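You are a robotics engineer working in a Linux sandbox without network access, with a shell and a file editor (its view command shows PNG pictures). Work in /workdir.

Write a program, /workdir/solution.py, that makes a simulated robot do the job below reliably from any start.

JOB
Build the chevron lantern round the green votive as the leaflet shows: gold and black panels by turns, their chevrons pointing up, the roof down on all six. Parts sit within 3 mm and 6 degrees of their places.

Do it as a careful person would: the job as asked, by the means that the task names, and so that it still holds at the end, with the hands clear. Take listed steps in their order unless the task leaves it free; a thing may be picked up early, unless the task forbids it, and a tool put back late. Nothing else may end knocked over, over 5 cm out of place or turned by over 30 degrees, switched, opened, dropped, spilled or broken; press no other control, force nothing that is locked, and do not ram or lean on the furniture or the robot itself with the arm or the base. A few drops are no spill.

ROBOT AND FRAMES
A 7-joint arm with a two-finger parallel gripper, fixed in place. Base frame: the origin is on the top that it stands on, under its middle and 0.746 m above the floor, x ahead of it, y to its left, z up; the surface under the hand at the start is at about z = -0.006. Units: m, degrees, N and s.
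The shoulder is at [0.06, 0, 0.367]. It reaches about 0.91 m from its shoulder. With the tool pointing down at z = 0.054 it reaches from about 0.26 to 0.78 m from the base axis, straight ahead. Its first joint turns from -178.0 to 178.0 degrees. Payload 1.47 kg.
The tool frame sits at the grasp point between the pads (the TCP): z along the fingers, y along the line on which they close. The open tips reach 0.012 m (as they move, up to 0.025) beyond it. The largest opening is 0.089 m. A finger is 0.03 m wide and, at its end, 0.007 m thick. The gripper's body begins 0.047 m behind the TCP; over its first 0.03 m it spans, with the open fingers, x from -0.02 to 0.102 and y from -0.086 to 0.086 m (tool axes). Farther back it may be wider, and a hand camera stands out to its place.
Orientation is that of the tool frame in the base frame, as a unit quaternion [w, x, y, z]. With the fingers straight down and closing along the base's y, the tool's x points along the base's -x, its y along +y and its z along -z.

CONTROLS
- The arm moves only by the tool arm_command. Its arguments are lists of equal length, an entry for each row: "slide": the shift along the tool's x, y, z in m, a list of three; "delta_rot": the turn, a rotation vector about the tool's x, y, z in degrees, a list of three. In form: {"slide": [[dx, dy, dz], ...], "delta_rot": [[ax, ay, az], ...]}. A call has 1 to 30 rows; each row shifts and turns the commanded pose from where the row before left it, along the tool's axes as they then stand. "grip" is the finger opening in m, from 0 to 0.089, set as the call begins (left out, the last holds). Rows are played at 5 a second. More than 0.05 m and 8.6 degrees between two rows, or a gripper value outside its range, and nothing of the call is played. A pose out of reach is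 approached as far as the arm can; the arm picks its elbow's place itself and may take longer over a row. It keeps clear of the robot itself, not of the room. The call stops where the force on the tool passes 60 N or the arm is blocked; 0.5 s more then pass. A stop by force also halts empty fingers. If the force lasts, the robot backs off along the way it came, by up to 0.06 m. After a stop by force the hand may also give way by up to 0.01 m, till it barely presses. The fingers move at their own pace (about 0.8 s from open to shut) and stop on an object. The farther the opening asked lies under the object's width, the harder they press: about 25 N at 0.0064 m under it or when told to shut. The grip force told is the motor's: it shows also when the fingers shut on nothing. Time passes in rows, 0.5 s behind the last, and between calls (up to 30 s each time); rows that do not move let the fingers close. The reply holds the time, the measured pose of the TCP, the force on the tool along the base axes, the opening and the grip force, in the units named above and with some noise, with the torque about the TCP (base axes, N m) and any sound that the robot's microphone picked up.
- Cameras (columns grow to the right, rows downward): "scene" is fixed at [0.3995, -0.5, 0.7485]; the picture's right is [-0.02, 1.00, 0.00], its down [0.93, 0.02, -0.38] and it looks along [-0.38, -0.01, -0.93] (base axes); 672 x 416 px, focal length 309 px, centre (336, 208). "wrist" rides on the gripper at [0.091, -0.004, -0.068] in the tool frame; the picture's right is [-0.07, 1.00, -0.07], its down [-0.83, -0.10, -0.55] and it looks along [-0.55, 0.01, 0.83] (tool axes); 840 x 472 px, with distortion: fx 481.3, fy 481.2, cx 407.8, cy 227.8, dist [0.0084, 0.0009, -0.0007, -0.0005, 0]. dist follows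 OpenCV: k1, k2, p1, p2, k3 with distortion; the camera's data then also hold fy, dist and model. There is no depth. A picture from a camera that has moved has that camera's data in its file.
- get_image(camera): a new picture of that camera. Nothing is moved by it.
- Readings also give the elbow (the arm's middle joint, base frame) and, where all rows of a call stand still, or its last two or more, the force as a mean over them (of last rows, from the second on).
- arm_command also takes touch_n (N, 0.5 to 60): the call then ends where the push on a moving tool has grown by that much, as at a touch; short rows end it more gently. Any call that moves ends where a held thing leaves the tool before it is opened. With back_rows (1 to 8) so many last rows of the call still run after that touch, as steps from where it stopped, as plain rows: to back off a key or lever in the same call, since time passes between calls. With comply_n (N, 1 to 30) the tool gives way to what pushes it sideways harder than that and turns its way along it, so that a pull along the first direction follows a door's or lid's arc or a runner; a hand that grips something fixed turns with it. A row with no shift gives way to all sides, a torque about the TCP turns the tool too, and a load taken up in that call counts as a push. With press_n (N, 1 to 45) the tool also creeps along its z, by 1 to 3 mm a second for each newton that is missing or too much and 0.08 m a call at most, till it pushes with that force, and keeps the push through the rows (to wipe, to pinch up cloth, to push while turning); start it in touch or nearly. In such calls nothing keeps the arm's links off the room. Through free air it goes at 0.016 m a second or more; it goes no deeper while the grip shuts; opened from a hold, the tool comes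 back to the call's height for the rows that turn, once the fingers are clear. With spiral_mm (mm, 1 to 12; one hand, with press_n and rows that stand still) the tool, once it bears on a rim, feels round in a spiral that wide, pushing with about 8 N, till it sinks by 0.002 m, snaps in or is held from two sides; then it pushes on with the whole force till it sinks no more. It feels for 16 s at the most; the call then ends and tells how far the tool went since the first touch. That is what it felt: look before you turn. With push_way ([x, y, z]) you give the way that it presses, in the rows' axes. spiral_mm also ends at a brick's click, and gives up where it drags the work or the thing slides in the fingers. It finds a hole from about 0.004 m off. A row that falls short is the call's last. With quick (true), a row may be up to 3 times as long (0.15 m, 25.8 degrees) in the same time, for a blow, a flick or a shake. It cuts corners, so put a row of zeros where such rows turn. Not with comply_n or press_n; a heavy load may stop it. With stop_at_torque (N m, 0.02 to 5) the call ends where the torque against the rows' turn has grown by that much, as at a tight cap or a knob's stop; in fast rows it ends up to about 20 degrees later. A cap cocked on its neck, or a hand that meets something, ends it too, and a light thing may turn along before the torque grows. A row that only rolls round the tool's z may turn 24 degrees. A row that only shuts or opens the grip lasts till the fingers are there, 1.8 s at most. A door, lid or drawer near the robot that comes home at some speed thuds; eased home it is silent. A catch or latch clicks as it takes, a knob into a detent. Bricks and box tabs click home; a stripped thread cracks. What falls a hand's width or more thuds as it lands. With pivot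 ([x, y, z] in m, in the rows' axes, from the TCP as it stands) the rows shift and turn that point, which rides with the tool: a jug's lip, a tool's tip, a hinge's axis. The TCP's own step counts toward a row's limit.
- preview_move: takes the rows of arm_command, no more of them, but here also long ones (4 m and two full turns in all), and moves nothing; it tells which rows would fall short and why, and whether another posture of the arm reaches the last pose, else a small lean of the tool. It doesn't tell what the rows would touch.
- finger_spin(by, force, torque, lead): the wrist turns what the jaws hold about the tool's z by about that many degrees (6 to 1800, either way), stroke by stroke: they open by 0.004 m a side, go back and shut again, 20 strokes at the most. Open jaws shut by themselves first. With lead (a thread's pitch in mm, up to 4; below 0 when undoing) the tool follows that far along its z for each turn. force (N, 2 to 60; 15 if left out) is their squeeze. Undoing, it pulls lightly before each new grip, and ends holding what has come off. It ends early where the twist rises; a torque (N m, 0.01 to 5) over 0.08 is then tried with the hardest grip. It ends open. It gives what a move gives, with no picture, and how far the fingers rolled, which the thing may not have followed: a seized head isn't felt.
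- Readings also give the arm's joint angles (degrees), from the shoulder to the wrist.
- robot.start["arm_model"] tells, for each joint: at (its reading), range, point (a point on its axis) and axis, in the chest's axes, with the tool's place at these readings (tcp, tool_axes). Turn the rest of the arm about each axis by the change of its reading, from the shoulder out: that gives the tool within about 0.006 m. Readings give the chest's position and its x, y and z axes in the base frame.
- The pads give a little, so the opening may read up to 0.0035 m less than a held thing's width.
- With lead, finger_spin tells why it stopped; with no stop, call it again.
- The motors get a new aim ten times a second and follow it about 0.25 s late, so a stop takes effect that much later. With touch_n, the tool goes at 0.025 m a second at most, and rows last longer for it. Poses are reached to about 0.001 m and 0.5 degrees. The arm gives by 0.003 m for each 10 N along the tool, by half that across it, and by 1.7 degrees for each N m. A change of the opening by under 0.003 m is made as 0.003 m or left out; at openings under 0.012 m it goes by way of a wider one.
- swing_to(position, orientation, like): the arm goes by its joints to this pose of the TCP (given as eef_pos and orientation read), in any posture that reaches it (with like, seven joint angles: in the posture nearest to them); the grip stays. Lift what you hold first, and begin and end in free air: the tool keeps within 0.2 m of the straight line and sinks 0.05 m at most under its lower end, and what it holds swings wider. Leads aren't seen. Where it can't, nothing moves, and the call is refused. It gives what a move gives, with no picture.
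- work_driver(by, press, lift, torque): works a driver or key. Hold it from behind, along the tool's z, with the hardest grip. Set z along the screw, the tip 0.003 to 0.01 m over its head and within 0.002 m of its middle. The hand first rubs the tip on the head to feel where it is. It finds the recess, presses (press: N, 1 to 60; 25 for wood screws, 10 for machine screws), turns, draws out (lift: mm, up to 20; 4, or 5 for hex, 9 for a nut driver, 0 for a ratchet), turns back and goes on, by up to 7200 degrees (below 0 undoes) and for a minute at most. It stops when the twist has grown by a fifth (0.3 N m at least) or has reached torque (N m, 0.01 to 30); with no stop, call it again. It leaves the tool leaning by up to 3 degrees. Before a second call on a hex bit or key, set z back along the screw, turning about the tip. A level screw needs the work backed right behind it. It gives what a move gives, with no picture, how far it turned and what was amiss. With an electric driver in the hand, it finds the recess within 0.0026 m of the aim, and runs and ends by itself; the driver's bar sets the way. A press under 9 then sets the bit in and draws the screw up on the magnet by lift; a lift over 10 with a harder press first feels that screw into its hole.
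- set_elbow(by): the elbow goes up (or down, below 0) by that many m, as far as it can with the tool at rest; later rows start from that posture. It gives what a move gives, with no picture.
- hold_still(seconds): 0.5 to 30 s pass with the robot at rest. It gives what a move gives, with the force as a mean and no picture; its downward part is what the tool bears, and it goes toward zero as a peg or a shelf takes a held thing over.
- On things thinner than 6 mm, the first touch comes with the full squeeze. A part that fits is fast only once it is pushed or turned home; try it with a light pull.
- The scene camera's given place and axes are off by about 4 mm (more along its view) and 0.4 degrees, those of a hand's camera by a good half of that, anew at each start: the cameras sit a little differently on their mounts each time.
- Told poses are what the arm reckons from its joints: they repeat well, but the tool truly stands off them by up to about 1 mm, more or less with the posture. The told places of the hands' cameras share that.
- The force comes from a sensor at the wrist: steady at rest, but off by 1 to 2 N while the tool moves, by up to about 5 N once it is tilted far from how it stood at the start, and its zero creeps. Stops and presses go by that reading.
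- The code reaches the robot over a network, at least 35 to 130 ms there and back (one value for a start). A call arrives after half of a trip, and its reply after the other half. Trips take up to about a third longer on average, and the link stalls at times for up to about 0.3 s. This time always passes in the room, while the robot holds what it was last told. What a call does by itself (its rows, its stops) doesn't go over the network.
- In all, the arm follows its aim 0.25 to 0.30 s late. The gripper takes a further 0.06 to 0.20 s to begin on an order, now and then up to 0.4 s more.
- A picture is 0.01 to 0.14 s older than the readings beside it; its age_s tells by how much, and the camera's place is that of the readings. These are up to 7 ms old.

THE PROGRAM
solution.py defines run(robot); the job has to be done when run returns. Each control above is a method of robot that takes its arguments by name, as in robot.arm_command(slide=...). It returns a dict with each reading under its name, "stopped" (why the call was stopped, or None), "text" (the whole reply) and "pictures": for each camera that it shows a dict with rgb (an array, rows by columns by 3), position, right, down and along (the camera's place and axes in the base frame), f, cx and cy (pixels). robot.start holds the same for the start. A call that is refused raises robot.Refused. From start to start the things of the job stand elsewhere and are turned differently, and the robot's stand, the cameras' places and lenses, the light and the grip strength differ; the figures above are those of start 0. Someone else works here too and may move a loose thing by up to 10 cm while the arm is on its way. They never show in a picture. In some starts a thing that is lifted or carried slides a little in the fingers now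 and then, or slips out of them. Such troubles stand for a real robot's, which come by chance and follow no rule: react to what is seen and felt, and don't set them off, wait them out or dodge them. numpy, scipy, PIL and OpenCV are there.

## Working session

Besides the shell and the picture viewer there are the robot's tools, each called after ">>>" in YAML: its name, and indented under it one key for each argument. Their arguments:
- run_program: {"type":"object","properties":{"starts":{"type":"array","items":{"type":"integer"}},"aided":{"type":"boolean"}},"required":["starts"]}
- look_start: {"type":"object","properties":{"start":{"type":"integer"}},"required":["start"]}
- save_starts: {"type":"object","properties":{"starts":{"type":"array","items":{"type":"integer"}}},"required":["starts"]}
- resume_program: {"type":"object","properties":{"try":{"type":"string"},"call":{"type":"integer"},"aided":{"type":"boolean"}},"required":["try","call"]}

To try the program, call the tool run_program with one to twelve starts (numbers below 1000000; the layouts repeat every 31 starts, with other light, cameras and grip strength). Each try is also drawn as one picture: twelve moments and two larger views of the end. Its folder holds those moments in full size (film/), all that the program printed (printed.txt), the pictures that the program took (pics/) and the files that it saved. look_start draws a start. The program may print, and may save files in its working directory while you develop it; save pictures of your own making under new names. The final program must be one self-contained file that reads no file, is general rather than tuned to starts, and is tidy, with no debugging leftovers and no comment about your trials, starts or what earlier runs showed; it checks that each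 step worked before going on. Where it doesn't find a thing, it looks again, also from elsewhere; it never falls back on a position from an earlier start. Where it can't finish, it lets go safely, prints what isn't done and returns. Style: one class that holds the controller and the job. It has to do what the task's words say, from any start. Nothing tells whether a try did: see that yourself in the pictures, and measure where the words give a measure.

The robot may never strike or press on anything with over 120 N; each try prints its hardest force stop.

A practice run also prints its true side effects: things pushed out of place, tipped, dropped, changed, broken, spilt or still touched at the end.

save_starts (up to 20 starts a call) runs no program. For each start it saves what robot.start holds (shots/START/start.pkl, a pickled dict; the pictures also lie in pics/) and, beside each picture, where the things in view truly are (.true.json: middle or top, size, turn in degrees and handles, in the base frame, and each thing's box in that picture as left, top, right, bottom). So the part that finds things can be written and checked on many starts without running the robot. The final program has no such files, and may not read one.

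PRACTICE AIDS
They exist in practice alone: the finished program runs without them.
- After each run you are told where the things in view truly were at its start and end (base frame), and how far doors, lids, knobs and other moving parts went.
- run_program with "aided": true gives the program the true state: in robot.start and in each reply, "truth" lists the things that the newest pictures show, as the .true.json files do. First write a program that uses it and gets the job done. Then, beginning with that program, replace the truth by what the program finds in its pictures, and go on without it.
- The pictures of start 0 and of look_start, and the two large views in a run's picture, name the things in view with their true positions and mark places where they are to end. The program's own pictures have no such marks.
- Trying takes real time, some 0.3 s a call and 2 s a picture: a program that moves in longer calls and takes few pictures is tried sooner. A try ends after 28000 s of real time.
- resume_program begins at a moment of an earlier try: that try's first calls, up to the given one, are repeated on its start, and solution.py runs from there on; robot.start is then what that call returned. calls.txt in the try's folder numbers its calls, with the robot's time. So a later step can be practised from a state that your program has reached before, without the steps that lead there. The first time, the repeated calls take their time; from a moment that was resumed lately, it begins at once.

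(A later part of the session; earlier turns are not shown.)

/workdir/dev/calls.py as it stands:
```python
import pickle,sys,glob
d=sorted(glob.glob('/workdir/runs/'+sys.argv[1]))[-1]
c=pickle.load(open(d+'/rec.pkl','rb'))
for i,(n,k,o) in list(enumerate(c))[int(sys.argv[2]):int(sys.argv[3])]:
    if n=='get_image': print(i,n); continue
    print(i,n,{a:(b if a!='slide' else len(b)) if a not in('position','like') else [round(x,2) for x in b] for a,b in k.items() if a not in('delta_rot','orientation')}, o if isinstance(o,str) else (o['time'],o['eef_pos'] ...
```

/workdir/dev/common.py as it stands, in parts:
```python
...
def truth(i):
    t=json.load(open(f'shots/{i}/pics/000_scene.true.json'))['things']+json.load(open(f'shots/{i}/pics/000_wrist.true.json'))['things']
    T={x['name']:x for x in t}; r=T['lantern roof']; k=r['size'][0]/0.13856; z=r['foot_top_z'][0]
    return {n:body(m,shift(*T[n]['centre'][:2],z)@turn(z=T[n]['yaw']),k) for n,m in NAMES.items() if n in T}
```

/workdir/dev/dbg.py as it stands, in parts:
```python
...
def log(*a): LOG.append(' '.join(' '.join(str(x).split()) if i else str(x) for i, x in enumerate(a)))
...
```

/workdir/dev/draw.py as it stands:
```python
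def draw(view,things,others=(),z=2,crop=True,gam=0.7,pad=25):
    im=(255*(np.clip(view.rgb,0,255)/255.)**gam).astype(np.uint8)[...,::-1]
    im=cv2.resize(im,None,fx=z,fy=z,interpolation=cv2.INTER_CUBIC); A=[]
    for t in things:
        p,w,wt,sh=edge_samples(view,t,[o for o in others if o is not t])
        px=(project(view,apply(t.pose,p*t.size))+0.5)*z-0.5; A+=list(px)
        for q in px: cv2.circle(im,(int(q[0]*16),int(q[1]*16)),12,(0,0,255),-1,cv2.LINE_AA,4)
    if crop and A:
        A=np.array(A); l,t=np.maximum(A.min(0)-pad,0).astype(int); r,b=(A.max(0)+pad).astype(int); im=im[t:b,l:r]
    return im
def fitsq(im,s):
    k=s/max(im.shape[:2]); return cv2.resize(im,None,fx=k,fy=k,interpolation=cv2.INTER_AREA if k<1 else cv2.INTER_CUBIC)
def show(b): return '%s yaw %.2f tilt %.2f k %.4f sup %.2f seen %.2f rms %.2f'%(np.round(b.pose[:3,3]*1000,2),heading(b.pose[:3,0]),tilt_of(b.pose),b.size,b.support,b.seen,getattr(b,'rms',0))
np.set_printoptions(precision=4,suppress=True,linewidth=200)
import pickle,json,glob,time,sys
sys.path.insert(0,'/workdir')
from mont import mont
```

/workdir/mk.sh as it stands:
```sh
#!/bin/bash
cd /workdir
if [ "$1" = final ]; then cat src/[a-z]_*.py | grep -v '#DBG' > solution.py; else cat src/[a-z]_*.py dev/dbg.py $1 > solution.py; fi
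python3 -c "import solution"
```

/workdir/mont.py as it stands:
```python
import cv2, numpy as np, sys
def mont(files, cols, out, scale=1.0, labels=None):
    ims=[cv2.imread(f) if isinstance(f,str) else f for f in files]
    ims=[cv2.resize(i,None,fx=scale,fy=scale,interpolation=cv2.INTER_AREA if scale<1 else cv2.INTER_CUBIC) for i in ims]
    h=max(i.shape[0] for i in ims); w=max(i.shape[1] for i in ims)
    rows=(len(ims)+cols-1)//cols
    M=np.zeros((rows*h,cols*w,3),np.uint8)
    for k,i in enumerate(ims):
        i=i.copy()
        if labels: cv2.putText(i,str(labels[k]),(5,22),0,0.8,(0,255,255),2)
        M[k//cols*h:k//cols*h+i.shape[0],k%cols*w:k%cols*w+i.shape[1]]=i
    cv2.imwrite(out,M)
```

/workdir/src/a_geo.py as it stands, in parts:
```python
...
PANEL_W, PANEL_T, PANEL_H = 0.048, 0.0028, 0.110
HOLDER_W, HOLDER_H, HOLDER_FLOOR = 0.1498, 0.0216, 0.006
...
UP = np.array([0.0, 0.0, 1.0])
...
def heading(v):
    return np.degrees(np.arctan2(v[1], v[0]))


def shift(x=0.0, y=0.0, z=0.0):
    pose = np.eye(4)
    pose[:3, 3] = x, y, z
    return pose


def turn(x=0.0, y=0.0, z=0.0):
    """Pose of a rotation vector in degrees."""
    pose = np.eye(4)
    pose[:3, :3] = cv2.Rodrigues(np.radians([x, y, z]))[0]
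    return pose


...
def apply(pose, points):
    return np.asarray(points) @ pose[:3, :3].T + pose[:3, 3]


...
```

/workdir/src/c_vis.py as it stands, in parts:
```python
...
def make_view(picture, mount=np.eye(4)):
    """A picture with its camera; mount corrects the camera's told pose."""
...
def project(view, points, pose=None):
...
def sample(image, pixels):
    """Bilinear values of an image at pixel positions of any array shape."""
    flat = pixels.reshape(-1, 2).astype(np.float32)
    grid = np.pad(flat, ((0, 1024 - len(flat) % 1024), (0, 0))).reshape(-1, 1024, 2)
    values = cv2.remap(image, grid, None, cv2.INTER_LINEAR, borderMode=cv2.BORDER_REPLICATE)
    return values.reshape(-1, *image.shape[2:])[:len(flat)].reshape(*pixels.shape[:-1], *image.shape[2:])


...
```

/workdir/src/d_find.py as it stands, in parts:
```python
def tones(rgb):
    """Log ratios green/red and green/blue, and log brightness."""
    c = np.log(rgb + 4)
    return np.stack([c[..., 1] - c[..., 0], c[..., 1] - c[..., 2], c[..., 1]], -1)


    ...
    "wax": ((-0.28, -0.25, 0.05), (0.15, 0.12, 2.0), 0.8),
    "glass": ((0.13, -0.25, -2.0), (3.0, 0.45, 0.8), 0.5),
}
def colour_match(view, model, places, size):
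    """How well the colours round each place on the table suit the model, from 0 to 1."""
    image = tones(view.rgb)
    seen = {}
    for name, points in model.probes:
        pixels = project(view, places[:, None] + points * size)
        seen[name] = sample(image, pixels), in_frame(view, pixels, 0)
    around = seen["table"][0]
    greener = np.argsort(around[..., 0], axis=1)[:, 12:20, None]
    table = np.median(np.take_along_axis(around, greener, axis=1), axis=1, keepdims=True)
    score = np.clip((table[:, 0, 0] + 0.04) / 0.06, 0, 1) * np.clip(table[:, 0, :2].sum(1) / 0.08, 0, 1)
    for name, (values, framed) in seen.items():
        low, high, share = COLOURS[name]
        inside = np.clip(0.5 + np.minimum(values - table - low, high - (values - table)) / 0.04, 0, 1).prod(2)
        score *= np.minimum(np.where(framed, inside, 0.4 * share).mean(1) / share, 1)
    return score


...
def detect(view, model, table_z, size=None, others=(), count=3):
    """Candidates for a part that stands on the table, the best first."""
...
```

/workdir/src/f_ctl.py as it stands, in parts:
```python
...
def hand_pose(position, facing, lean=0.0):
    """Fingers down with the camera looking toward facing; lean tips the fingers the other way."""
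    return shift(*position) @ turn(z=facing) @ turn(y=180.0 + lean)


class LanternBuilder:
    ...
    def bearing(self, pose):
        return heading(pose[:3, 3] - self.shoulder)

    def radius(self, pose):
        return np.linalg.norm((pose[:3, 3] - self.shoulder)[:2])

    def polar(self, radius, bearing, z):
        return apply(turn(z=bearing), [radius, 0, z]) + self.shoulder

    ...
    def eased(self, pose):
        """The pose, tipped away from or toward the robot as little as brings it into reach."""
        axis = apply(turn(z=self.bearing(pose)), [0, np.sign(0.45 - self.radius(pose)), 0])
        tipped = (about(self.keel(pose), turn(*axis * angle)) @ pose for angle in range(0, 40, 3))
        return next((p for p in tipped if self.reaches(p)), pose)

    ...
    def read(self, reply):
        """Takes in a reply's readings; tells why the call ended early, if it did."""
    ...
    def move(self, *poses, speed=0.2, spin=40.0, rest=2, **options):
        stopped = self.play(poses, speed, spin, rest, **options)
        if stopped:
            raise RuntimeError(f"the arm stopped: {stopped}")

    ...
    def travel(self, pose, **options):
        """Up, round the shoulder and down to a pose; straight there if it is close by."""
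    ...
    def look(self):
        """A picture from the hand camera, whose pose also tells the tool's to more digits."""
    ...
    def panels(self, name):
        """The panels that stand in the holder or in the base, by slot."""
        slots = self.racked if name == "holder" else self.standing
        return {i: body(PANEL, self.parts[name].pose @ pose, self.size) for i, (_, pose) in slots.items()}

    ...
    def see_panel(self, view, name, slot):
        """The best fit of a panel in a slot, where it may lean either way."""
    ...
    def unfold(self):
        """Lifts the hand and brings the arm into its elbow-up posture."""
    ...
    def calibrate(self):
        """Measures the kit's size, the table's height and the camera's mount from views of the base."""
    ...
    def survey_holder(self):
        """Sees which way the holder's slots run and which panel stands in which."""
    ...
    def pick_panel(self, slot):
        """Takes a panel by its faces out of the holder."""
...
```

View /workdir/runs/017_start20/film.png

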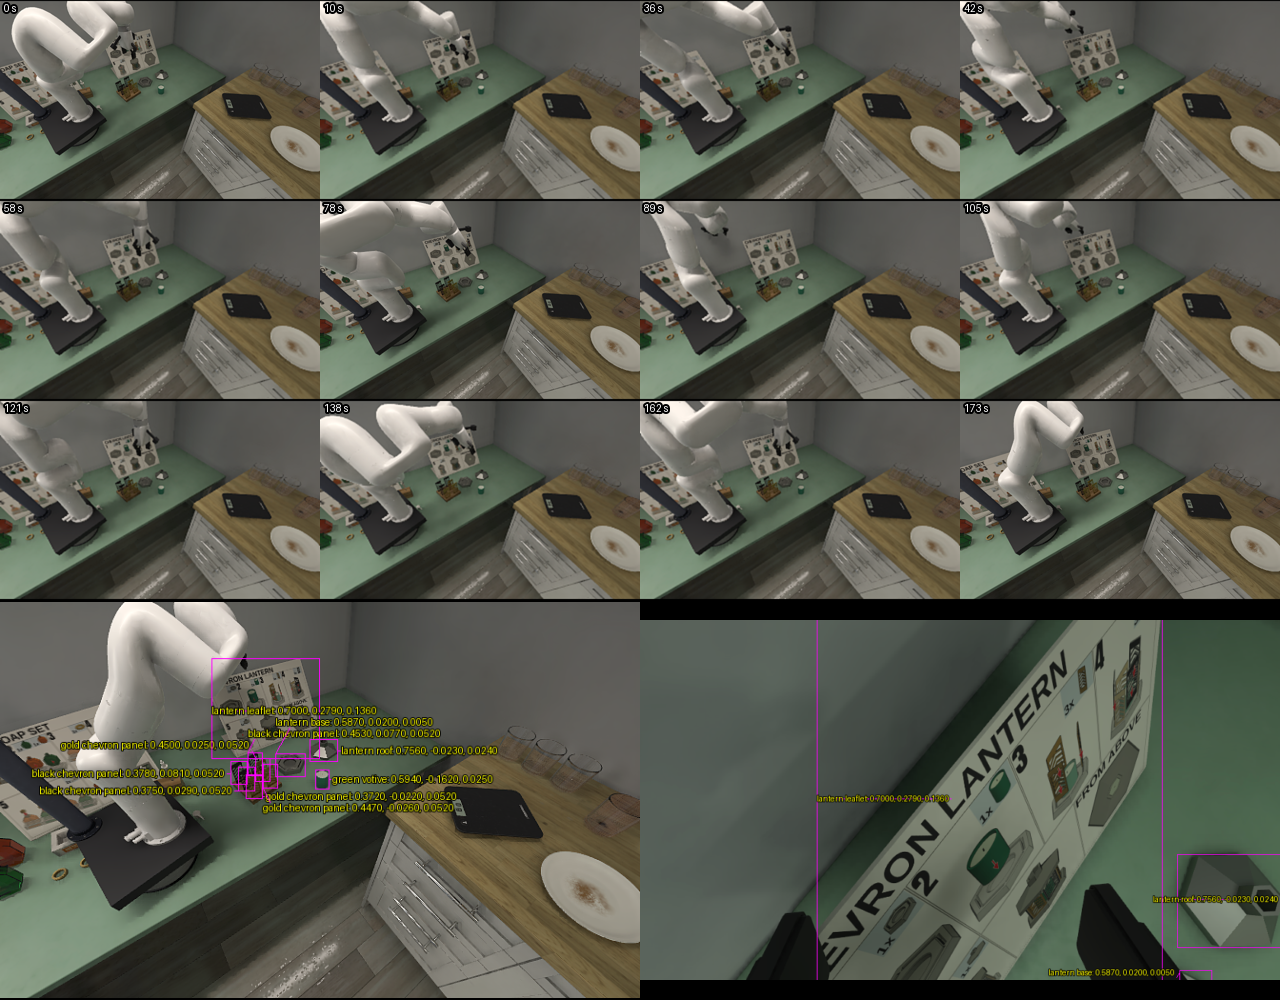

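```bash
cd /workdir && python3 dev/calls.py '017_start20' 46 49 10 | cut -c1-300; cat dev/pic.py dev/common.py; python3 dev/pic.py '017_start20' 16,19,25,46 2 0.8
```

```text
46 get_image
47 arm_command {'slide': 24} (86.7, [0.3881, 0.5094, 0.3376], [-4.8, 15.2, 56.7, 125.5, -55.1, 1.2, 46.0], [-1.6, -5.1, 4.9], 0.0868) time: 86.7
48 arm_command {'slide': 2, 'grip': 0.089} (88.6, [0.3888, 0.5068, 0.3371], [-6.4, 15.4, 57.9, 126.0, -54.3, 0.8, 44.9], [1.7, -3.6, 2.4], 0.0876) time: 88.6
import pickle,sys,glob,cv2,numpy as np
sys.path.insert(0,'/workdir')
from mont import mont
d=sorted(glob.glob('/workdir/runs/'+sys.argv[1]))[-1]
c=pickle.load(open(d+'/rec.pkl','rb'))
ids=[int(x) for x in sys.argv[2].split(',')]
ims=[(255*(cv2.imdecode(list(c[i][2]['pictures'].values())[-1]['rgb'],1)/255.)**0.7).astype(np.uint8)[...,::-1] for i in ids]
mont(ims,int(sys.argv[3]),'/workdir/tmp/p.png',float(sys.argv[4]),ids)
import glob
for f in sorted(glob.glob('/workdir/src/[a-e]_*.py'))+['/workdir/dev/draw.py']: exec(open(f).read())
NAMES={'lantern base':BASE,'lantern roof':ROOF,'green votive':VOTIVE,'panel holder':HOLDER}
def truth(i):
    t=json.load(open(f'shots/{i}/pics/000_scene.true.json'))['things']+json.load(open(f'shots/{i}/pics/000_wrist.true.json'))['things']
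    T={x['name']:x for x in t}; r=T['lantern roof']; k=r['size'][0]/0.13856; z=r['foot_top_z'][0]
    return {n:body(m,shift(*T[n]['centre'][:2],z)@turn(z=T[n]['yaw']),k) for n,m in NAMES.items() if n in T}
```

View /workdir/tmp/p.png

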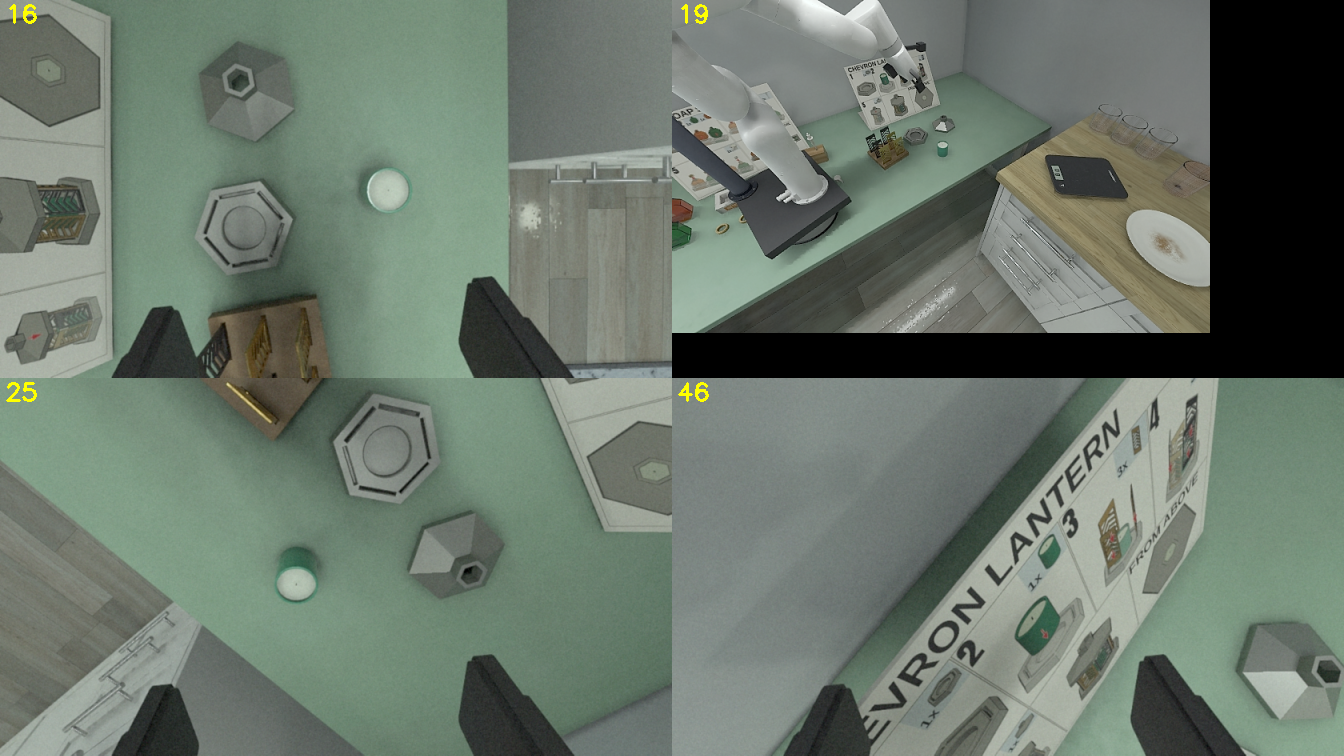

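View /workdir/runs/017_start13/film.png

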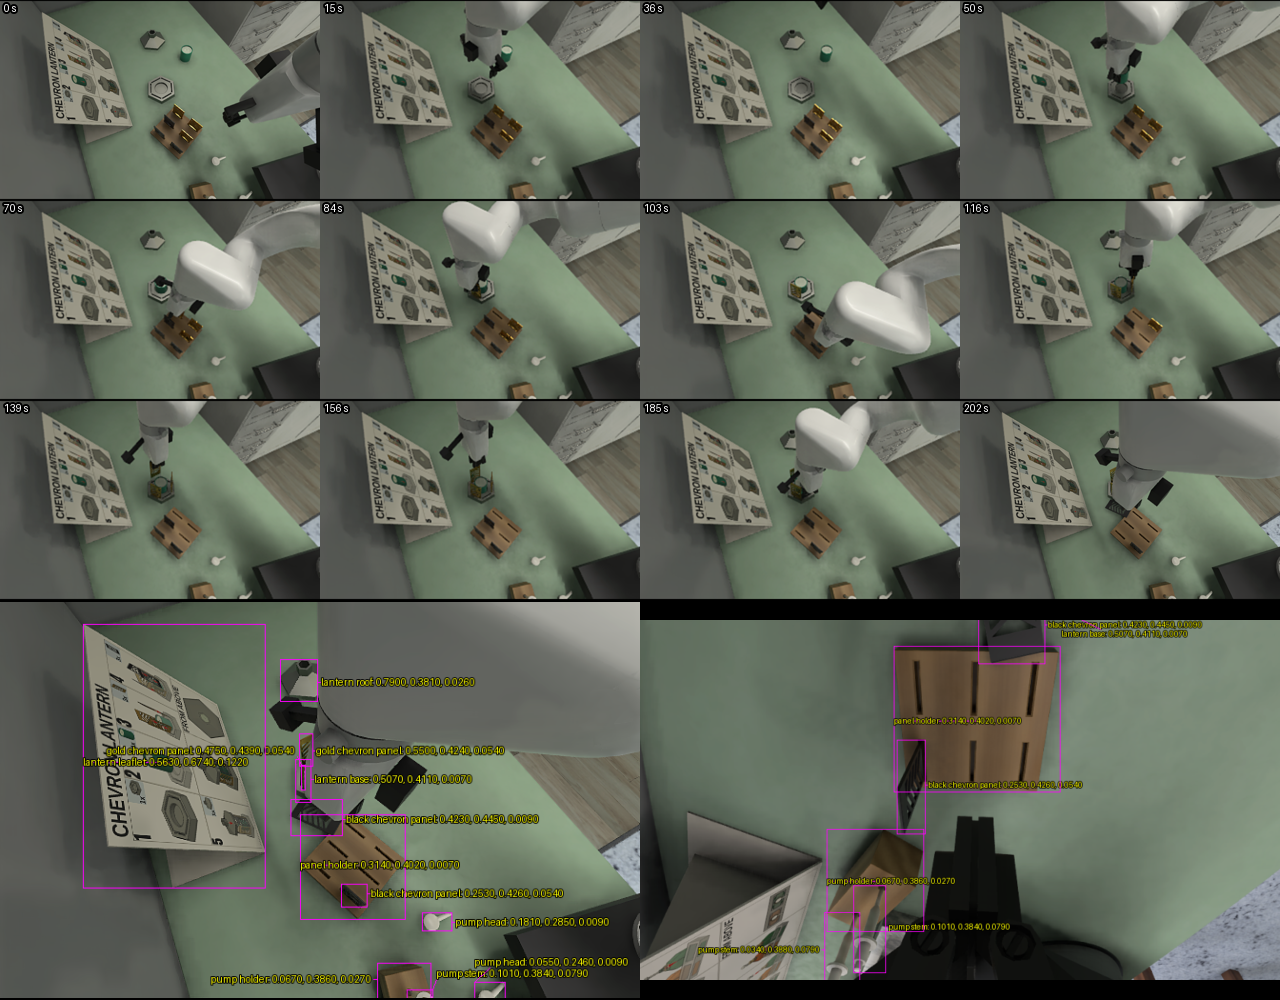

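View /workdir/runs/017_start15/film.png

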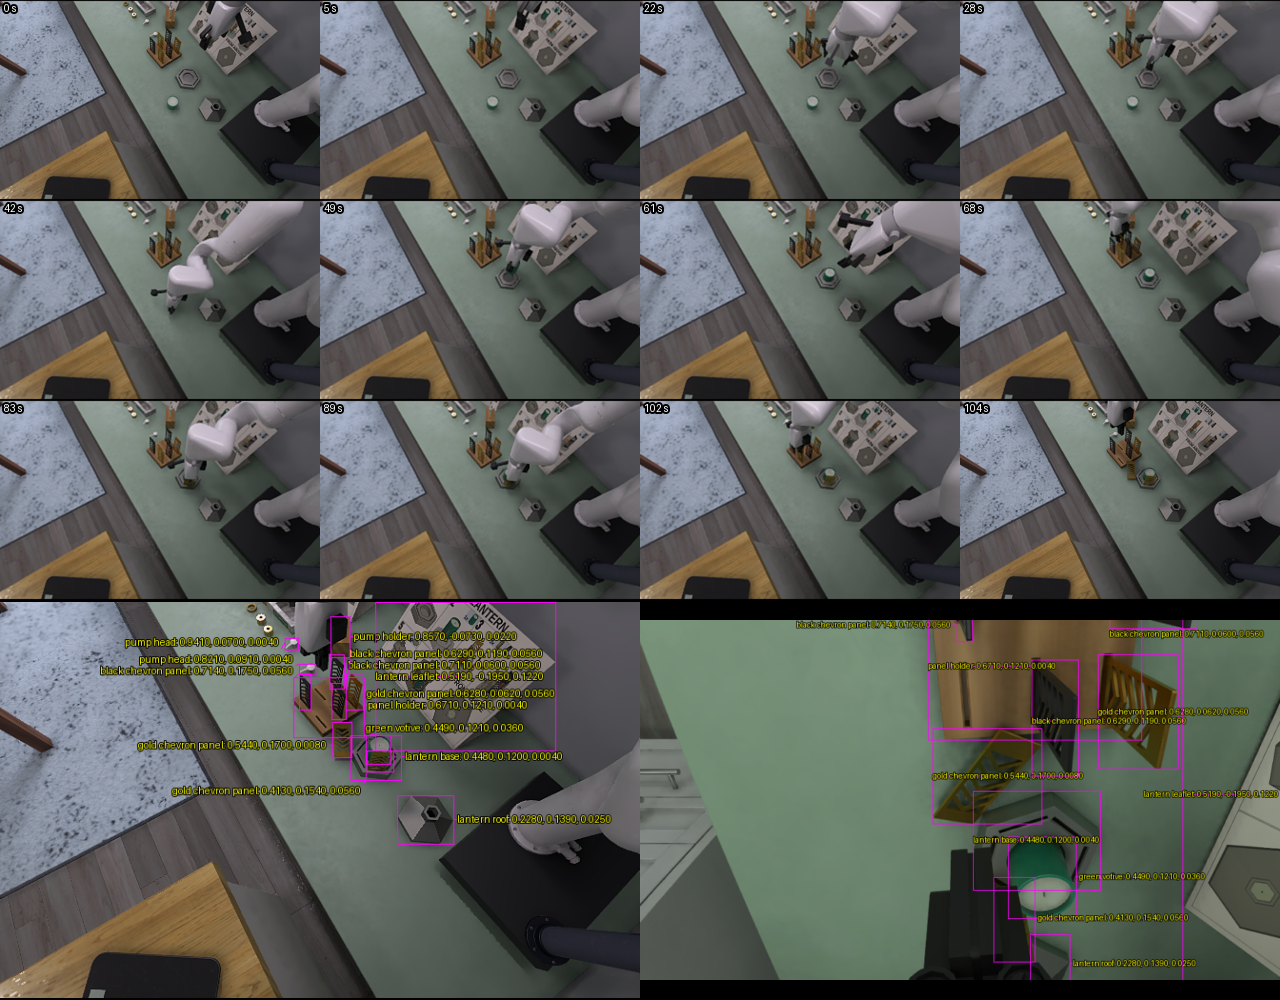

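```bash
cd /workdir && cat dev/draw.py mont.py; ls shots | wc -l; python3 - <<'E'
import pickle
c=pickle.load(open('runs/017_start15/rec.pkl','rb'))
T=[o['truth'] for _,_,o in c if isinstance(o,dict) and 'truth' in o][-1]
for t in T:
    if 'panel' in t['name'] and t['tilt']>20 or 'leaflet' in t['name']: print(t)
print([t['name'] for t in T])
import cv2; print(cv2.__version__)
E
nproc
cat > dev/green.py <<'E'
exec(open('dev/common.py').read())
import pickle,os
for i in sorted(map(int,os.listdir('shots'))):
    s=pickle.load(open(f'shots/{i}/start.pkl','rb'))
    try: T=truth(i)
    except Exception: continue
    v=make_view(s['pictures']['scene']); im=tones(v.rgb); g=im[...,0]+im[...,1]
    def sur(p,m):
        a=sample(im,project(v,p+dict(m.probes)['table']))
        a=a[np.argsort(a[:,0])[12:20]]; return np.median(a[:,0]+a[:,1])
    tr=[sur(t.pose[:3,3],t.model) for t in T.values()]
    fl=[]
    for n,t in T.items():
        for d in detect(v,t.model,-0.005,t.size,count=4):
            if d.score>0.3 and min(np.linalg.norm(d.pose[:2,3]-u.pose[:2,3]) for u in T.values())>0.1: fl.append((n.split()[1][:3],round(float(d.score),2),round(float(sur(d.pose[:3,3],t.model)),2)))
    print(i,'p50 %.2f p90 %.2f p95 %.2f'%tuple(np.percentile(g,[50,90,95])),np.round(tr,2),fl,flush=True)
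E
timeout 550 python3 dev/green.py
```

```text
def draw(view,things,others=(),z=2,crop=True,gam=0.7,pad=25):
    im=(255*(np.clip(view.rgb,0,255)/255.)**gam).astype(np.uint8)[...,::-1]
    im=cv2.resize(im,None,fx=z,fy=z,interpolation=cv2.INTER_CUBIC); A=[]
    for t in things:
        p,w,wt,sh=edge_samples(view,t,[o for o in others if o is not t])
        px=(project(view,apply(t.pose,p*t.size))+0.5)*z-0.5; A+=list(px)
        for q in px: cv2.circle(im,(int(q[0]*16),int(q[1]*16)),12,(0,0,255),-1,cv2.LINE_AA,4)
    if crop and A:
        A=np.array(A); l,t=np.maximum(A.min(0)-pad,0).astype(int); r,b=(A.max(0)+pad).astype(int); im=im[t:b,l:r]
    return im
def fitsq(im,s):
    k=s/max(im.shape[:2]); return cv2.resize(im,None,fx=k,fy=k,interpolation=cv2.INTER_AREA if k<1 else cv2.INTER_CUBIC)
def show(b): return '%s yaw %.2f tilt %.2f k %.4f sup %.2f seen %.2f rms %.2f'%(np.round(b.pose[:3,3]*1000,2),heading(b.pose[:3,0]),tilt_of(b.pose),b.size,b.support,b.seen,getattr(b,'rms',0))
np.set_printoptions(precision=4,suppress=True,linewidth=200)
import pickle,json,glob,time,sys
sys.path.insert(0,'/workdir')
from mont import mont
import cv2, numpy as np, sys
def mont(files, cols, out, scale=1.0, labels=None):
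    ims=[cv2.imread(f) if isinstance(f,str) else f for f in files]
    ims=[cv2.resize(i,None,fx=scale,fy=scale,interpolation=cv2.INTER_AREA if scale<1 else cv2.INTER_CUBIC) for i in ims]
    h=max(i.shape[0] for i in ims); w=max(i.shape[1] for i in ims)
    rows=(len(ims)+cols-1)//cols
    M=np.zeros((rows*h,cols*w,3),np.uint8)
    for k,i in enumerate(ims):
        i=i.copy()
        if labels: cv2.putText(i,str(labels[k]),(5,22),0,0.8,(0,255,255),2)
        M[k//cols*h:k//cols*h+i.shape[0],k%cols*w:k%cols*w+i.shape[1]]=i
    cv2.imwrite(out,M)
31
{'name': 'gold chevron panel', 'centre': [0.546, 0.167, 0.013], 'size': [0.05, 0.003, 0.115], 'yaw': 55.0, 'tilt': 95, 'foot_top_z': [-0.001, 0.027]}
{'name': 'lantern leaflet', 'centre': [0.519, -0.195, 0.122], 'size': [0.407, 0.187, 0.257], 'yaw': 173.0, 'tilt': 0, 'foot_top_z': [-0.007, 0.25]}
['green votive', 'gold chevron panel', 'black chevron panel', 'gold chevron panel', 'black chevron panel', 'gold chevron panel', 'black chevron panel', 'lantern roof', 'panel holder', 'lantern base', 'pump head', 'pump stem', 'pump stem', 'pump holder', 'pump head', 'lantern leaflet']
4.12.0
2
0 p50 0.19 p90 0.51 p95 0.52 [0.49 0.51 0.51 0.47] [('vot', 0.3, 0.19)]
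1 p50 0.09 p90 0.32 p95 0.34 [0.31 0.34 0.32 0.32] [('bas', 0.36, 0.29), ('bas', 0.33, 0.3)]
2 p50 0.09 p90 0.33 p95 0.35 [0.33 0.34 0.35 0.32] []
3 p50 0.14 p90 0.47 p95 0.48 [0.47 0.46 0.47 0.43] [('vot', 0.33, 0.15), ('hol', 0.34, 0.1)]
4 p50 0.08 p90 0.30 p95 0.32 [0.32 0.3  0.3 ] [('roo', 0.48, 0.3), ('vot', 0.36, 0.09), ('vot', 0.31, 0.2)]
5 p50 0.17 p90 0.46 p95 0.47 [0.4  0.43 0.42 0.41] [('vot', 0.38, 0.14)]
6 p50 0.02 p90 0.34 p95 0.36 [0.34 0.34 0.36 0.32] [('bas', 0.33, 0.32), ('bas', 0.32, 0.29)]
7 p50 0.08 p90 0.31 p95 0.32 [0.29 0.3  0.3 ] [('bas', 0.34, 0.29)]
8 p50 0.05 p90 0.41 p95 0.43 [0.43 0.43 0.45 0.42] [('roo', 0.33, 0.41)]
9 p50 -0.15 p90 0.07 p95 0.09 [0.08 0.08 0.1  0.07] []
10 p50 0.13 p90 0.32 p95 0.34 [0.3  0.32 0.34 0.29] [('bas', 0.34, 0.3), ('bas', 0.31, 0.3), ('roo', 0.33, 0.3)]
11 p50 0.07 p90 0.40 p95 0.43 [0.42 0.42 0.43] []
12 p50 0.08 p90 0.26 p95 0.27 [0.27 0.28] [('roo', 0.67, 0.27)]
13 p50 0.13 p90 0.35 p95 0.36 [0.32 0.35 0.35 0.32] []
14 p50 0.09 p90 0.51 p95 0.53 [0.5  0.51 0.44] [('roo', 0.59, 0.48)]
15 p50 -0.03 p90 0.21 p95 0.24 [0.19 0.19 0.17 0.18] []
16 p50 0.09 p90 0.26 p95 0.27 [0.26 0.24] [('roo', 0.6, 0.23)]
17 p50 -0.02 p90 0.17 p95 0.18 [0.15 0.16 0.16 0.14] []
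18 p50 0.04 p90 0.30 p95 0.31 [0.3  0.31 0.28] [('roo', 0.51, 0.3), ('roo', 0.39, 0.26), ('roo', 0.33, 0.28), ('vot', 0.39, 0.31)]
19 p50 0.01 p90 0.31 p95 0.33 [0.31 0.32 0.31] []
20 p50 0.11 p90 0.39 p95 0.41 [0.42 0.42 0.4  0.41] [('roo', 0.32, 0.39)]
21 p50 0.03 p90 0.25 p95 0.26 [0.22 0.24 0.24 0.22] []
22 p50 0.09 p90 0.38 p95 0.39 [0.35 0.36 0.36 0.34] [('bas', 0.34, 0.34), ('roo', 0.38, 0.34)]
23 p50 0.00 p90 0.22 p95 0.24 [0.24 0.24 0.25 0.23] [('hol', 0.3, 0.22)]
24 p50 0.21 p90 0.52 p95 0.54 [0.51 0.53 0.48] [('roo', 0.65, 0.51)]
25 p50 0.09 p90 0.38 p95 0.40 [0.36 0.38 0.37 0.34] [('bas', 0.35, 0.32), ('bas', 0.32, 0.34)]
26 p50 0.09 p90 0.45 p95 0.47 [0.47 0.47] [('roo', 0.64, 0.45)]
27 p50 0.01 p90 0.32 p95 0.34 [0.32 0.34 0.34 0.32] []
28 p50 0.01 p90 0.31 p95 0.33 [0.29 0.31 0.31 0.27] []
29 p50 0.04 p90 0.35 p95 0.37 [0.34 0.35 0.37 0.34] []
30 p50 0.13 p90 0.33 p95 0.35 [0.3  0.32 0.34 0.3 ] []
```

```bash
cd /workdir && python3 - <<'E'
import re
s=open('src/d_find.py').read()
s=s.replace('''    score = np.clip((table[:, 0, 0] + 0.04) / 0.06, 0, 1) * np.clip(table[:, 0, :2].sum(1) / 0.08, 0, 1)
''','''    score = np.clip((table[:, 0, :2].sum(1) - np.percentile(image[..., :2].sum(2), 90) + 0.17) / 0.06, 0, 1)
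''')
s=s.replace('''(3.0, 0.45, 0.8), 0.5)''','''(3.0, 0.45, 0.8), 0.35)''')
open('src/d_find.py','w').write(s)
E
cat > dev/x_face.py <<'E'
def _run(robot):
    b = LanternBuilder(robot); b.unfold(); b.calibrate(); b.survey_holder()
    H = b.parts['holder'].pose; out = []
    for lean, dist, z in ((0, 0.12, 0.2), (20, 0.2, 0.2)):
        for side in (1, -1):
            face = heading(H[:3, 1] * side)
            p = hand_pose(H[:3, 3] - side * H[:3, 1] * dist + z * UP, face, lean)
            votive = [t for t in robot.start['truth'] if t['name'] == 'green votive'][0]['centre']
            if (np.array(votive) - H[:3, 3]) @ H[:3, 1] * side < 0:
                b.travel(b.eased(p)); v = b.look()
                out.append((v, [b.see_panel(v, 'holder', i).pose for i in range(6)], b.size, H))
    for o in out: o[0].hiding = []
    pickle.dump(out, open('face.pkl', 'wb'))
E
./mk.sh dev/x_face.py
```

```text
(no output)
```

>>> run_program:
  starts: [13,12,20]
  aided: true

```text
start 13: the program ran to its end; ended at 41 s after 19 calls; force stops 0; side effects: none; picture: runs/018_start13/film.png
truly, at the start (base frame, m): green votive middle [0.646, 0.254, 0.027], turned -63.0 degrees; gold chevron panel middle [0.31, 0.34, 0.054], turned 33.0 degrees; black chevron panel middle [0.253, 0.426, 0.054], turned 33.0 degrees; gold chevron panel middle [0.372, 0.381, 0.054], turned 33.0 degrees; black chevron panel middle [0.344, 0.424, 0.054], turned 33.0 degrees; gold chevron panel middle [0.281, 0.383, 0.054], turned 33.0 degrees; black chevron panel middle [0.315, 0.467, 0.054], turned 33.0 degrees; lantern roof middle [0.79, 0.381, 0.026], turned 130.0 degrees; pump stem middle [0.101, 0.384, 0.079], turned -3.0 degrees; pump head middle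 [0.181, 0.285, 0.009], turned 6.0 degrees; panel holder middle [0.314, 0.402, 0.007], turned 33.0 degrees; pump holder middle [0.067, 0.386, 0.027], turned -3.0 degrees; pump head middle [0.055, 0.246, 0.009], turned 18.0 degrees; lantern base middle [0.507, 0.41, 0.007], turned 48.0 degrees
truly, at the end (base frame, m): green votive middle [0.646, 0.254, 0.027], turned -63.0 degrees; gold chevron panel middle [0.31, 0.34, 0.054], turned 33.0 degrees; black chevron panel middle [0.253, 0.426, 0.054], turned 33.0 degrees; gold chevron panel middle [0.372, 0.381, 0.054], turned 33.0 degrees; black chevron panel middle [0.344, 0.424, 0.054], turned 33.0 degrees; gold chevron panel middle [0.281, 0.383, 0.054], turned 33.0 degrees; black chevron panel middle [0.315, 0.467, 0.054], turned 33.0 degrees; lantern roof middle [0.79, 0.381, 0.026], turned 130.0 degrees; lantern base middle [0.507, 0.41, 0.007], turned 48.0 degrees; panel holder middle [0.314, 0.402, 0.007], turned 33.0 degrees; pump head middle [0.181, 0.285, 0.009], turned 6.0 degrees; pump stem middle [0.101, 0.384, 0.079], turned -3.0 degrees; pump head middle [0.055, 0.246, 0.009], turned 18.0 degrees; pump holder middle [0.067, 0.386, 0.027], turned -3.0 degrees

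start 12: the program ran to its end; ended at 39 s after 18 calls; force stops 0; side effects: none; picture: runs/018_start12/film.png
truly, at the start (base frame, m): green votive middle [0.635, -0.336, 0.031], turned -72.0 degrees; gold chevron panel middle [0.397, -0.025, 0.061], turned 11.0 degrees; black chevron panel middle [0.375, 0.089, 0.061], turned 11.0 degrees; gold chevron panel middle [0.458, 0.105, 0.061], turned 11.0 degrees; black chevron panel middle [0.48, -0.008, 0.061], turned 11.0 degrees; gold chevron panel middle [0.386, 0.032, 0.061], turned 11.0 degrees; black chevron panel middle [0.469, 0.048, 0.061], turned 11.0 degrees; lantern roof middle [0.85, -0.242, 0.03], turned -49.0 degrees
truly, at the end (base frame, m): green votive middle [0.635, -0.336, 0.031], turned -72.0 degrees; gold chevron panel middle [0.397, -0.025, 0.061], turned 11.0 degrees; black chevron panel middle [0.375, 0.089, 0.061], turned 11.0 degrees; gold chevron panel middle [0.458, 0.105, 0.061], turned 11.0 degrees; black chevron panel middle [0.48, -0.008, 0.061], turned 11.0 degrees; gold chevron panel middle [0.386, 0.032, 0.061], turned 11.0 degrees; black chevron panel middle [0.469, 0.048, 0.061], turned 11.0 degrees; lantern roof middle [0.85, -0.242, 0.03], turned -49.0 degrees; lantern base middle [0.618, -0.124, 0.008], turned -35.0 degrees; panel holder middle [0.428, 0.038, 0.009], turned 11.0 degrees; pump stem middle [0.293, 0.157, 0.085], turned -55.0 degrees; lantern leaflet middle [0.816, 0.078, 0.134], turned -32.0 degrees; pump holder middle [0.272, 0.186, 0.03], turned -55.0 degrees; pump head middle [0.182, 0.122, 0.009], turned -68.0 degrees; pump stem middle [0.252, 0.215, 0.085], turned -55.0 degrees

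start 20: the program ran to its end; ended at 38 s after 18 calls; force stops 0; side effects: none; picture: runs/018_start20/film.png
truly, at the start (base frame, m): green votive middle [0.594, -0.162, 0.025], turned 174.0 degrees; gold chevron panel middle [0.372, -0.022, 0.052], turned -3.0 degrees; black chevron panel middle [0.375, 0.029, 0.052], turned -3.0 degrees; gold chevron panel middle [0.45, 0.025, 0.052], turned -3.0 degrees; black chevron panel middle [0.378, 0.081, 0.052], turned -3.0 degrees; gold chevron panel middle [0.447, -0.026, 0.052], turned -3.0 degrees; black chevron panel middle [0.453, 0.077, 0.052], turned -3.0 degrees; lantern roof middle [0.756, -0.023, 0.024], turned -3.0 degrees; panel holder middle [0.412, 0.025, 0.005], turned -3.0 degrees; lantern base middle [0.587, 0.02, 0.005], turned -33.0 degrees; lantern leaflet middle [0.7, 0.279, 0.136], turned -13.0 degrees; pump stem middle [0.185, 0.238, 0.075], turned -21.0 degrees; pump head middle [0.17, 0.049, 0.006], turned 8.0 degrees
truly, at the end (base frame, m): green votive middle [0.594, -0.162, 0.025], turned 174.0 degrees; gold chevron panel middle [0.372, -0.022, 0.052], turned -3.0 degrees; black chevron panel middle [0.375, 0.029, 0.052], turned -3.0 degrees; gold chevron panel middle [0.45, 0.025, 0.052], turned -3.0 degrees; black chevron panel middle [0.378, 0.081, 0.052], turned -3.0 degrees; gold chevron panel middle [0.447, -0.026, 0.052], turned -3.0 degrees; black chevron panel middle [0.453, 0.077, 0.052], turned -3.0 degrees; lantern roof middle [0.756, -0.023, 0.024], turned -3.0 degrees; panel holder middle [0.412, 0.025, 0.005], turned -3.0 degrees; lantern base middle [0.587, 0.02, 0.005], turned -33.0 degrees; pump head middle [0.17, 0.049, 0.006],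 turned 8.0 degrees
```

```bash
cd /workdir && cat > dev/face.py <<'E'
exec(open('dev/common.py').read())
ims=[]; hs=[]
for r in (13,12,20):
    out=pickle.load(open(f'runs/018_start{r}/face.pkl','rb'))
    v,P,k,H=out[1]
    P=sorted(P,key=lambda p:np.linalg.norm((p-v.pose)[:3,3]@H[:3,1]))[:2]
    for p in P:
        x,z=np.meshgrid(np.arange(-28,28.01,1/4)/1000,np.arange(114,-4.01,-1/4)/1000)
        eye=apply(np.linalg.inv(p),v.pose[:3,3])
        im=sample(v.rgb,project(v,apply(p,np.stack([x,0*x+np.sign(eye[1])*PANEL_T/2,z],-1)*k)))
        im=np.ascontiguousarray((255*(im/255)**0.55).astype(np.uint8)[...,::-1])
        for zz in range(0,111,10): cv2.line(im,(0,(114-zz)*4),(10,(114-zz)*4),(0,0,255)); cv2.putText(im,str(zz),(0,(114-zz)*4-2),0,0.3,(0,0,255))
        ims.append(im)
    v,P,k,H=out[0]
    x,y=np.meshgrid(np.arange(-80,80.01,1/2.8)/1000,np.arange(80,-80.01,-1/2.8)/1000)
    im=sample(v.rgb,project(v,apply(H,np.stack([x,y,0*x+HOLDER_H],-1)*k)))
    hs.append((255*(im/255)**0.55).astype(np.uint8)[...,::-1])
a,b=np.hstack(ims),np.hstack(hs); w=min(a.shape[1],b.shape[1])
cv2.imwrite('tmp/p.png',np.vstack([a[:,:w],b[:,:w]]))
E
python3 dev/face.py
```

```text
(no output)
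```

View /workdir/tmp/p.png

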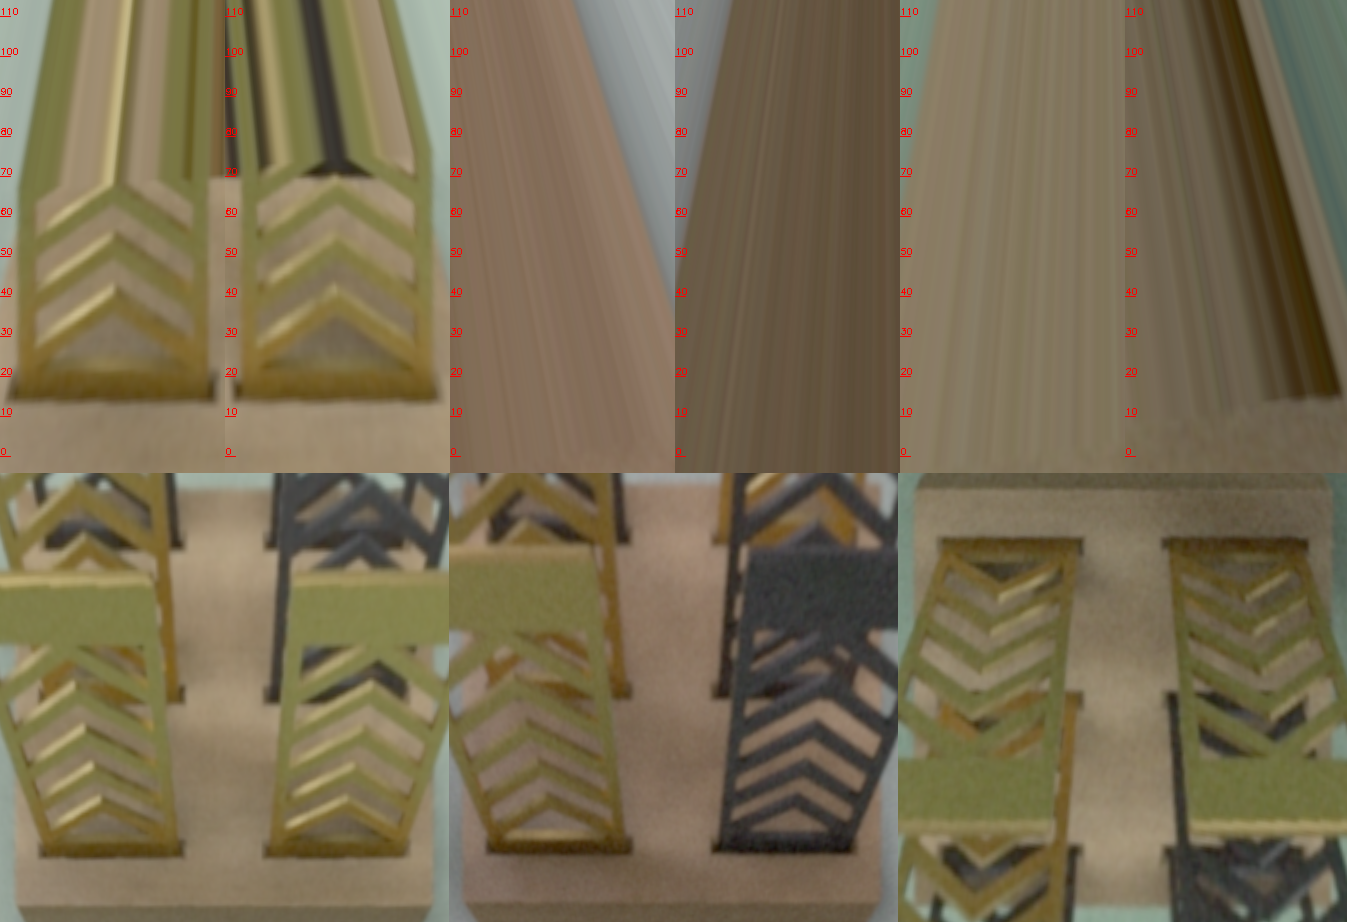

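```bash
cd /workdir && cat > dev/face.py <<'E'
exec(open('dev/common.py').read())
ims=[]
for r in (13,12,20):
    out=pickle.load(open(f'runs/018_start{r}/face.pkl','rb'))
    v,P,k,H=out[0]
    P=sorted(P,key=lambda p:np.linalg.norm((p-v.pose)[:3,3]@H[:3,1]))[:2]
    for p in P[:2 if r==12 else 1]:
        S=6
        x,z=np.meshgrid(np.arange(-28,28.01,1/S)/1000,np.arange(114,5.99,-1/S)/1000)
        eye=apply(np.linalg.inv(p),v.pose[:3,3]); print(eye)
        im=sample(v.rgb,project(v,apply(p,np.stack([x,0*x+np.sign(eye[1])*PANEL_T/2,z],-1)*k)))
        im=np.ascontiguousarray((255*(im/255)**0.55).astype(np.uint8)[...,::-1])
        for zz in range(10,111,10): cv2.line(im,(0,(114-zz)*S),(10,(114-zz)*S),(0,0,255)); cv2.putText(im,str(zz),(0,(114-zz)*S-2),0,0.35,(0,0,255))
        q=lambda x,z:(int((x+28)*S),int((114-z)*S))
        for i in range(5):
            for dz in (0,5.6):
                for t in np.linspace(0,1,7): cv2.circle(im,q(20*t,34.5+13.3*i+dz-14*t),1,(0,0,255),-1)
        for t in np.linspace(0,1,9):
            for zz in (19,96): cv2.circle(im,q(20*t,zz),1,(255,0,0),-1)
            cv2.circle(im,q(20,19+77*t),1,(255,0,0),-1)
        ims.append(im)
cv2.imwrite('tmp/p.png',np.hstack(ims))
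E
python3 dev/face.py
```

```text
[ 0.0376 -0.1622  0.2551]
[ 0.0435 -0.1583  0.2516]
[-0.0417 -0.1592  0.2508]
[0.039  0.1681 0.2537]
```

View /workdir/tmp/p.png

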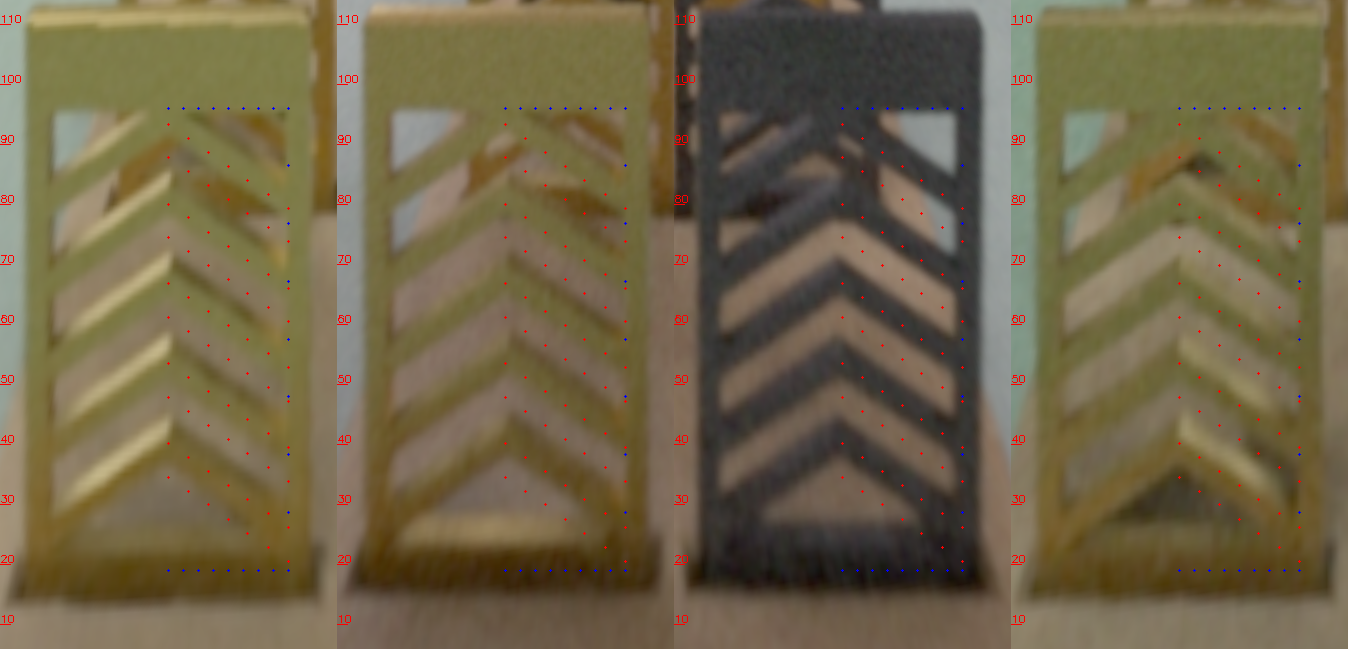

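```bash
cd /workdir && cat > dev/x_drop.py <<'E'
def _run(robot):
    b = LanternBuilder(robot); b.unfold(); b.calibrate(); b.survey_holder()
    rng = np.random.default_rng(int(b.size * 1e5))
    out = []
    for n in range(3):
        try: b.pick_panel(int(rng.choice(list(b.racked))))
        except RuntimeError as e:
            log('!', e); break
        b.move(shift(*rng.normal(0, [0.003, 0.003, 0.015]) + 0.04 * UP) @ b.aim @ turn(*rng.normal(0, 2, 3)))
        b.load = None
        b.move(grip=0.02); b.move(grip=0.089)
        c = b.aim.copy(); views = []
        for twist in (-120, 0, 120):
            facing = b.bearing(c) + 180 + twist
            spot = shift(*apply(turn(z=facing), [-0.07, 0, 0])) @ c
            b.travel(b.eased(hand_pose(b.polar(np.clip(b.radius(spot), 0.3, 0.66), b.bearing(spot), 0.29), facing)))
            views.append(b.look())
        out.append(dict(views=views, place=c[:3, 3], parts={k: v.pose for k, v in b.parts.items()}, panels=[p.pose for p in b.panels('holder').values()],
                        size=b.size, table_z=b.table_z, truth=robot.calls[-1][2]['truth']))
        for v in views: v.rgb = v.rgb.round().astype(np.uint8)
        pickle.dump(out, open('drop.pkl', 'wb'))
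E
./mk.sh dev/x_drop.py
```

```text
(no output)
```

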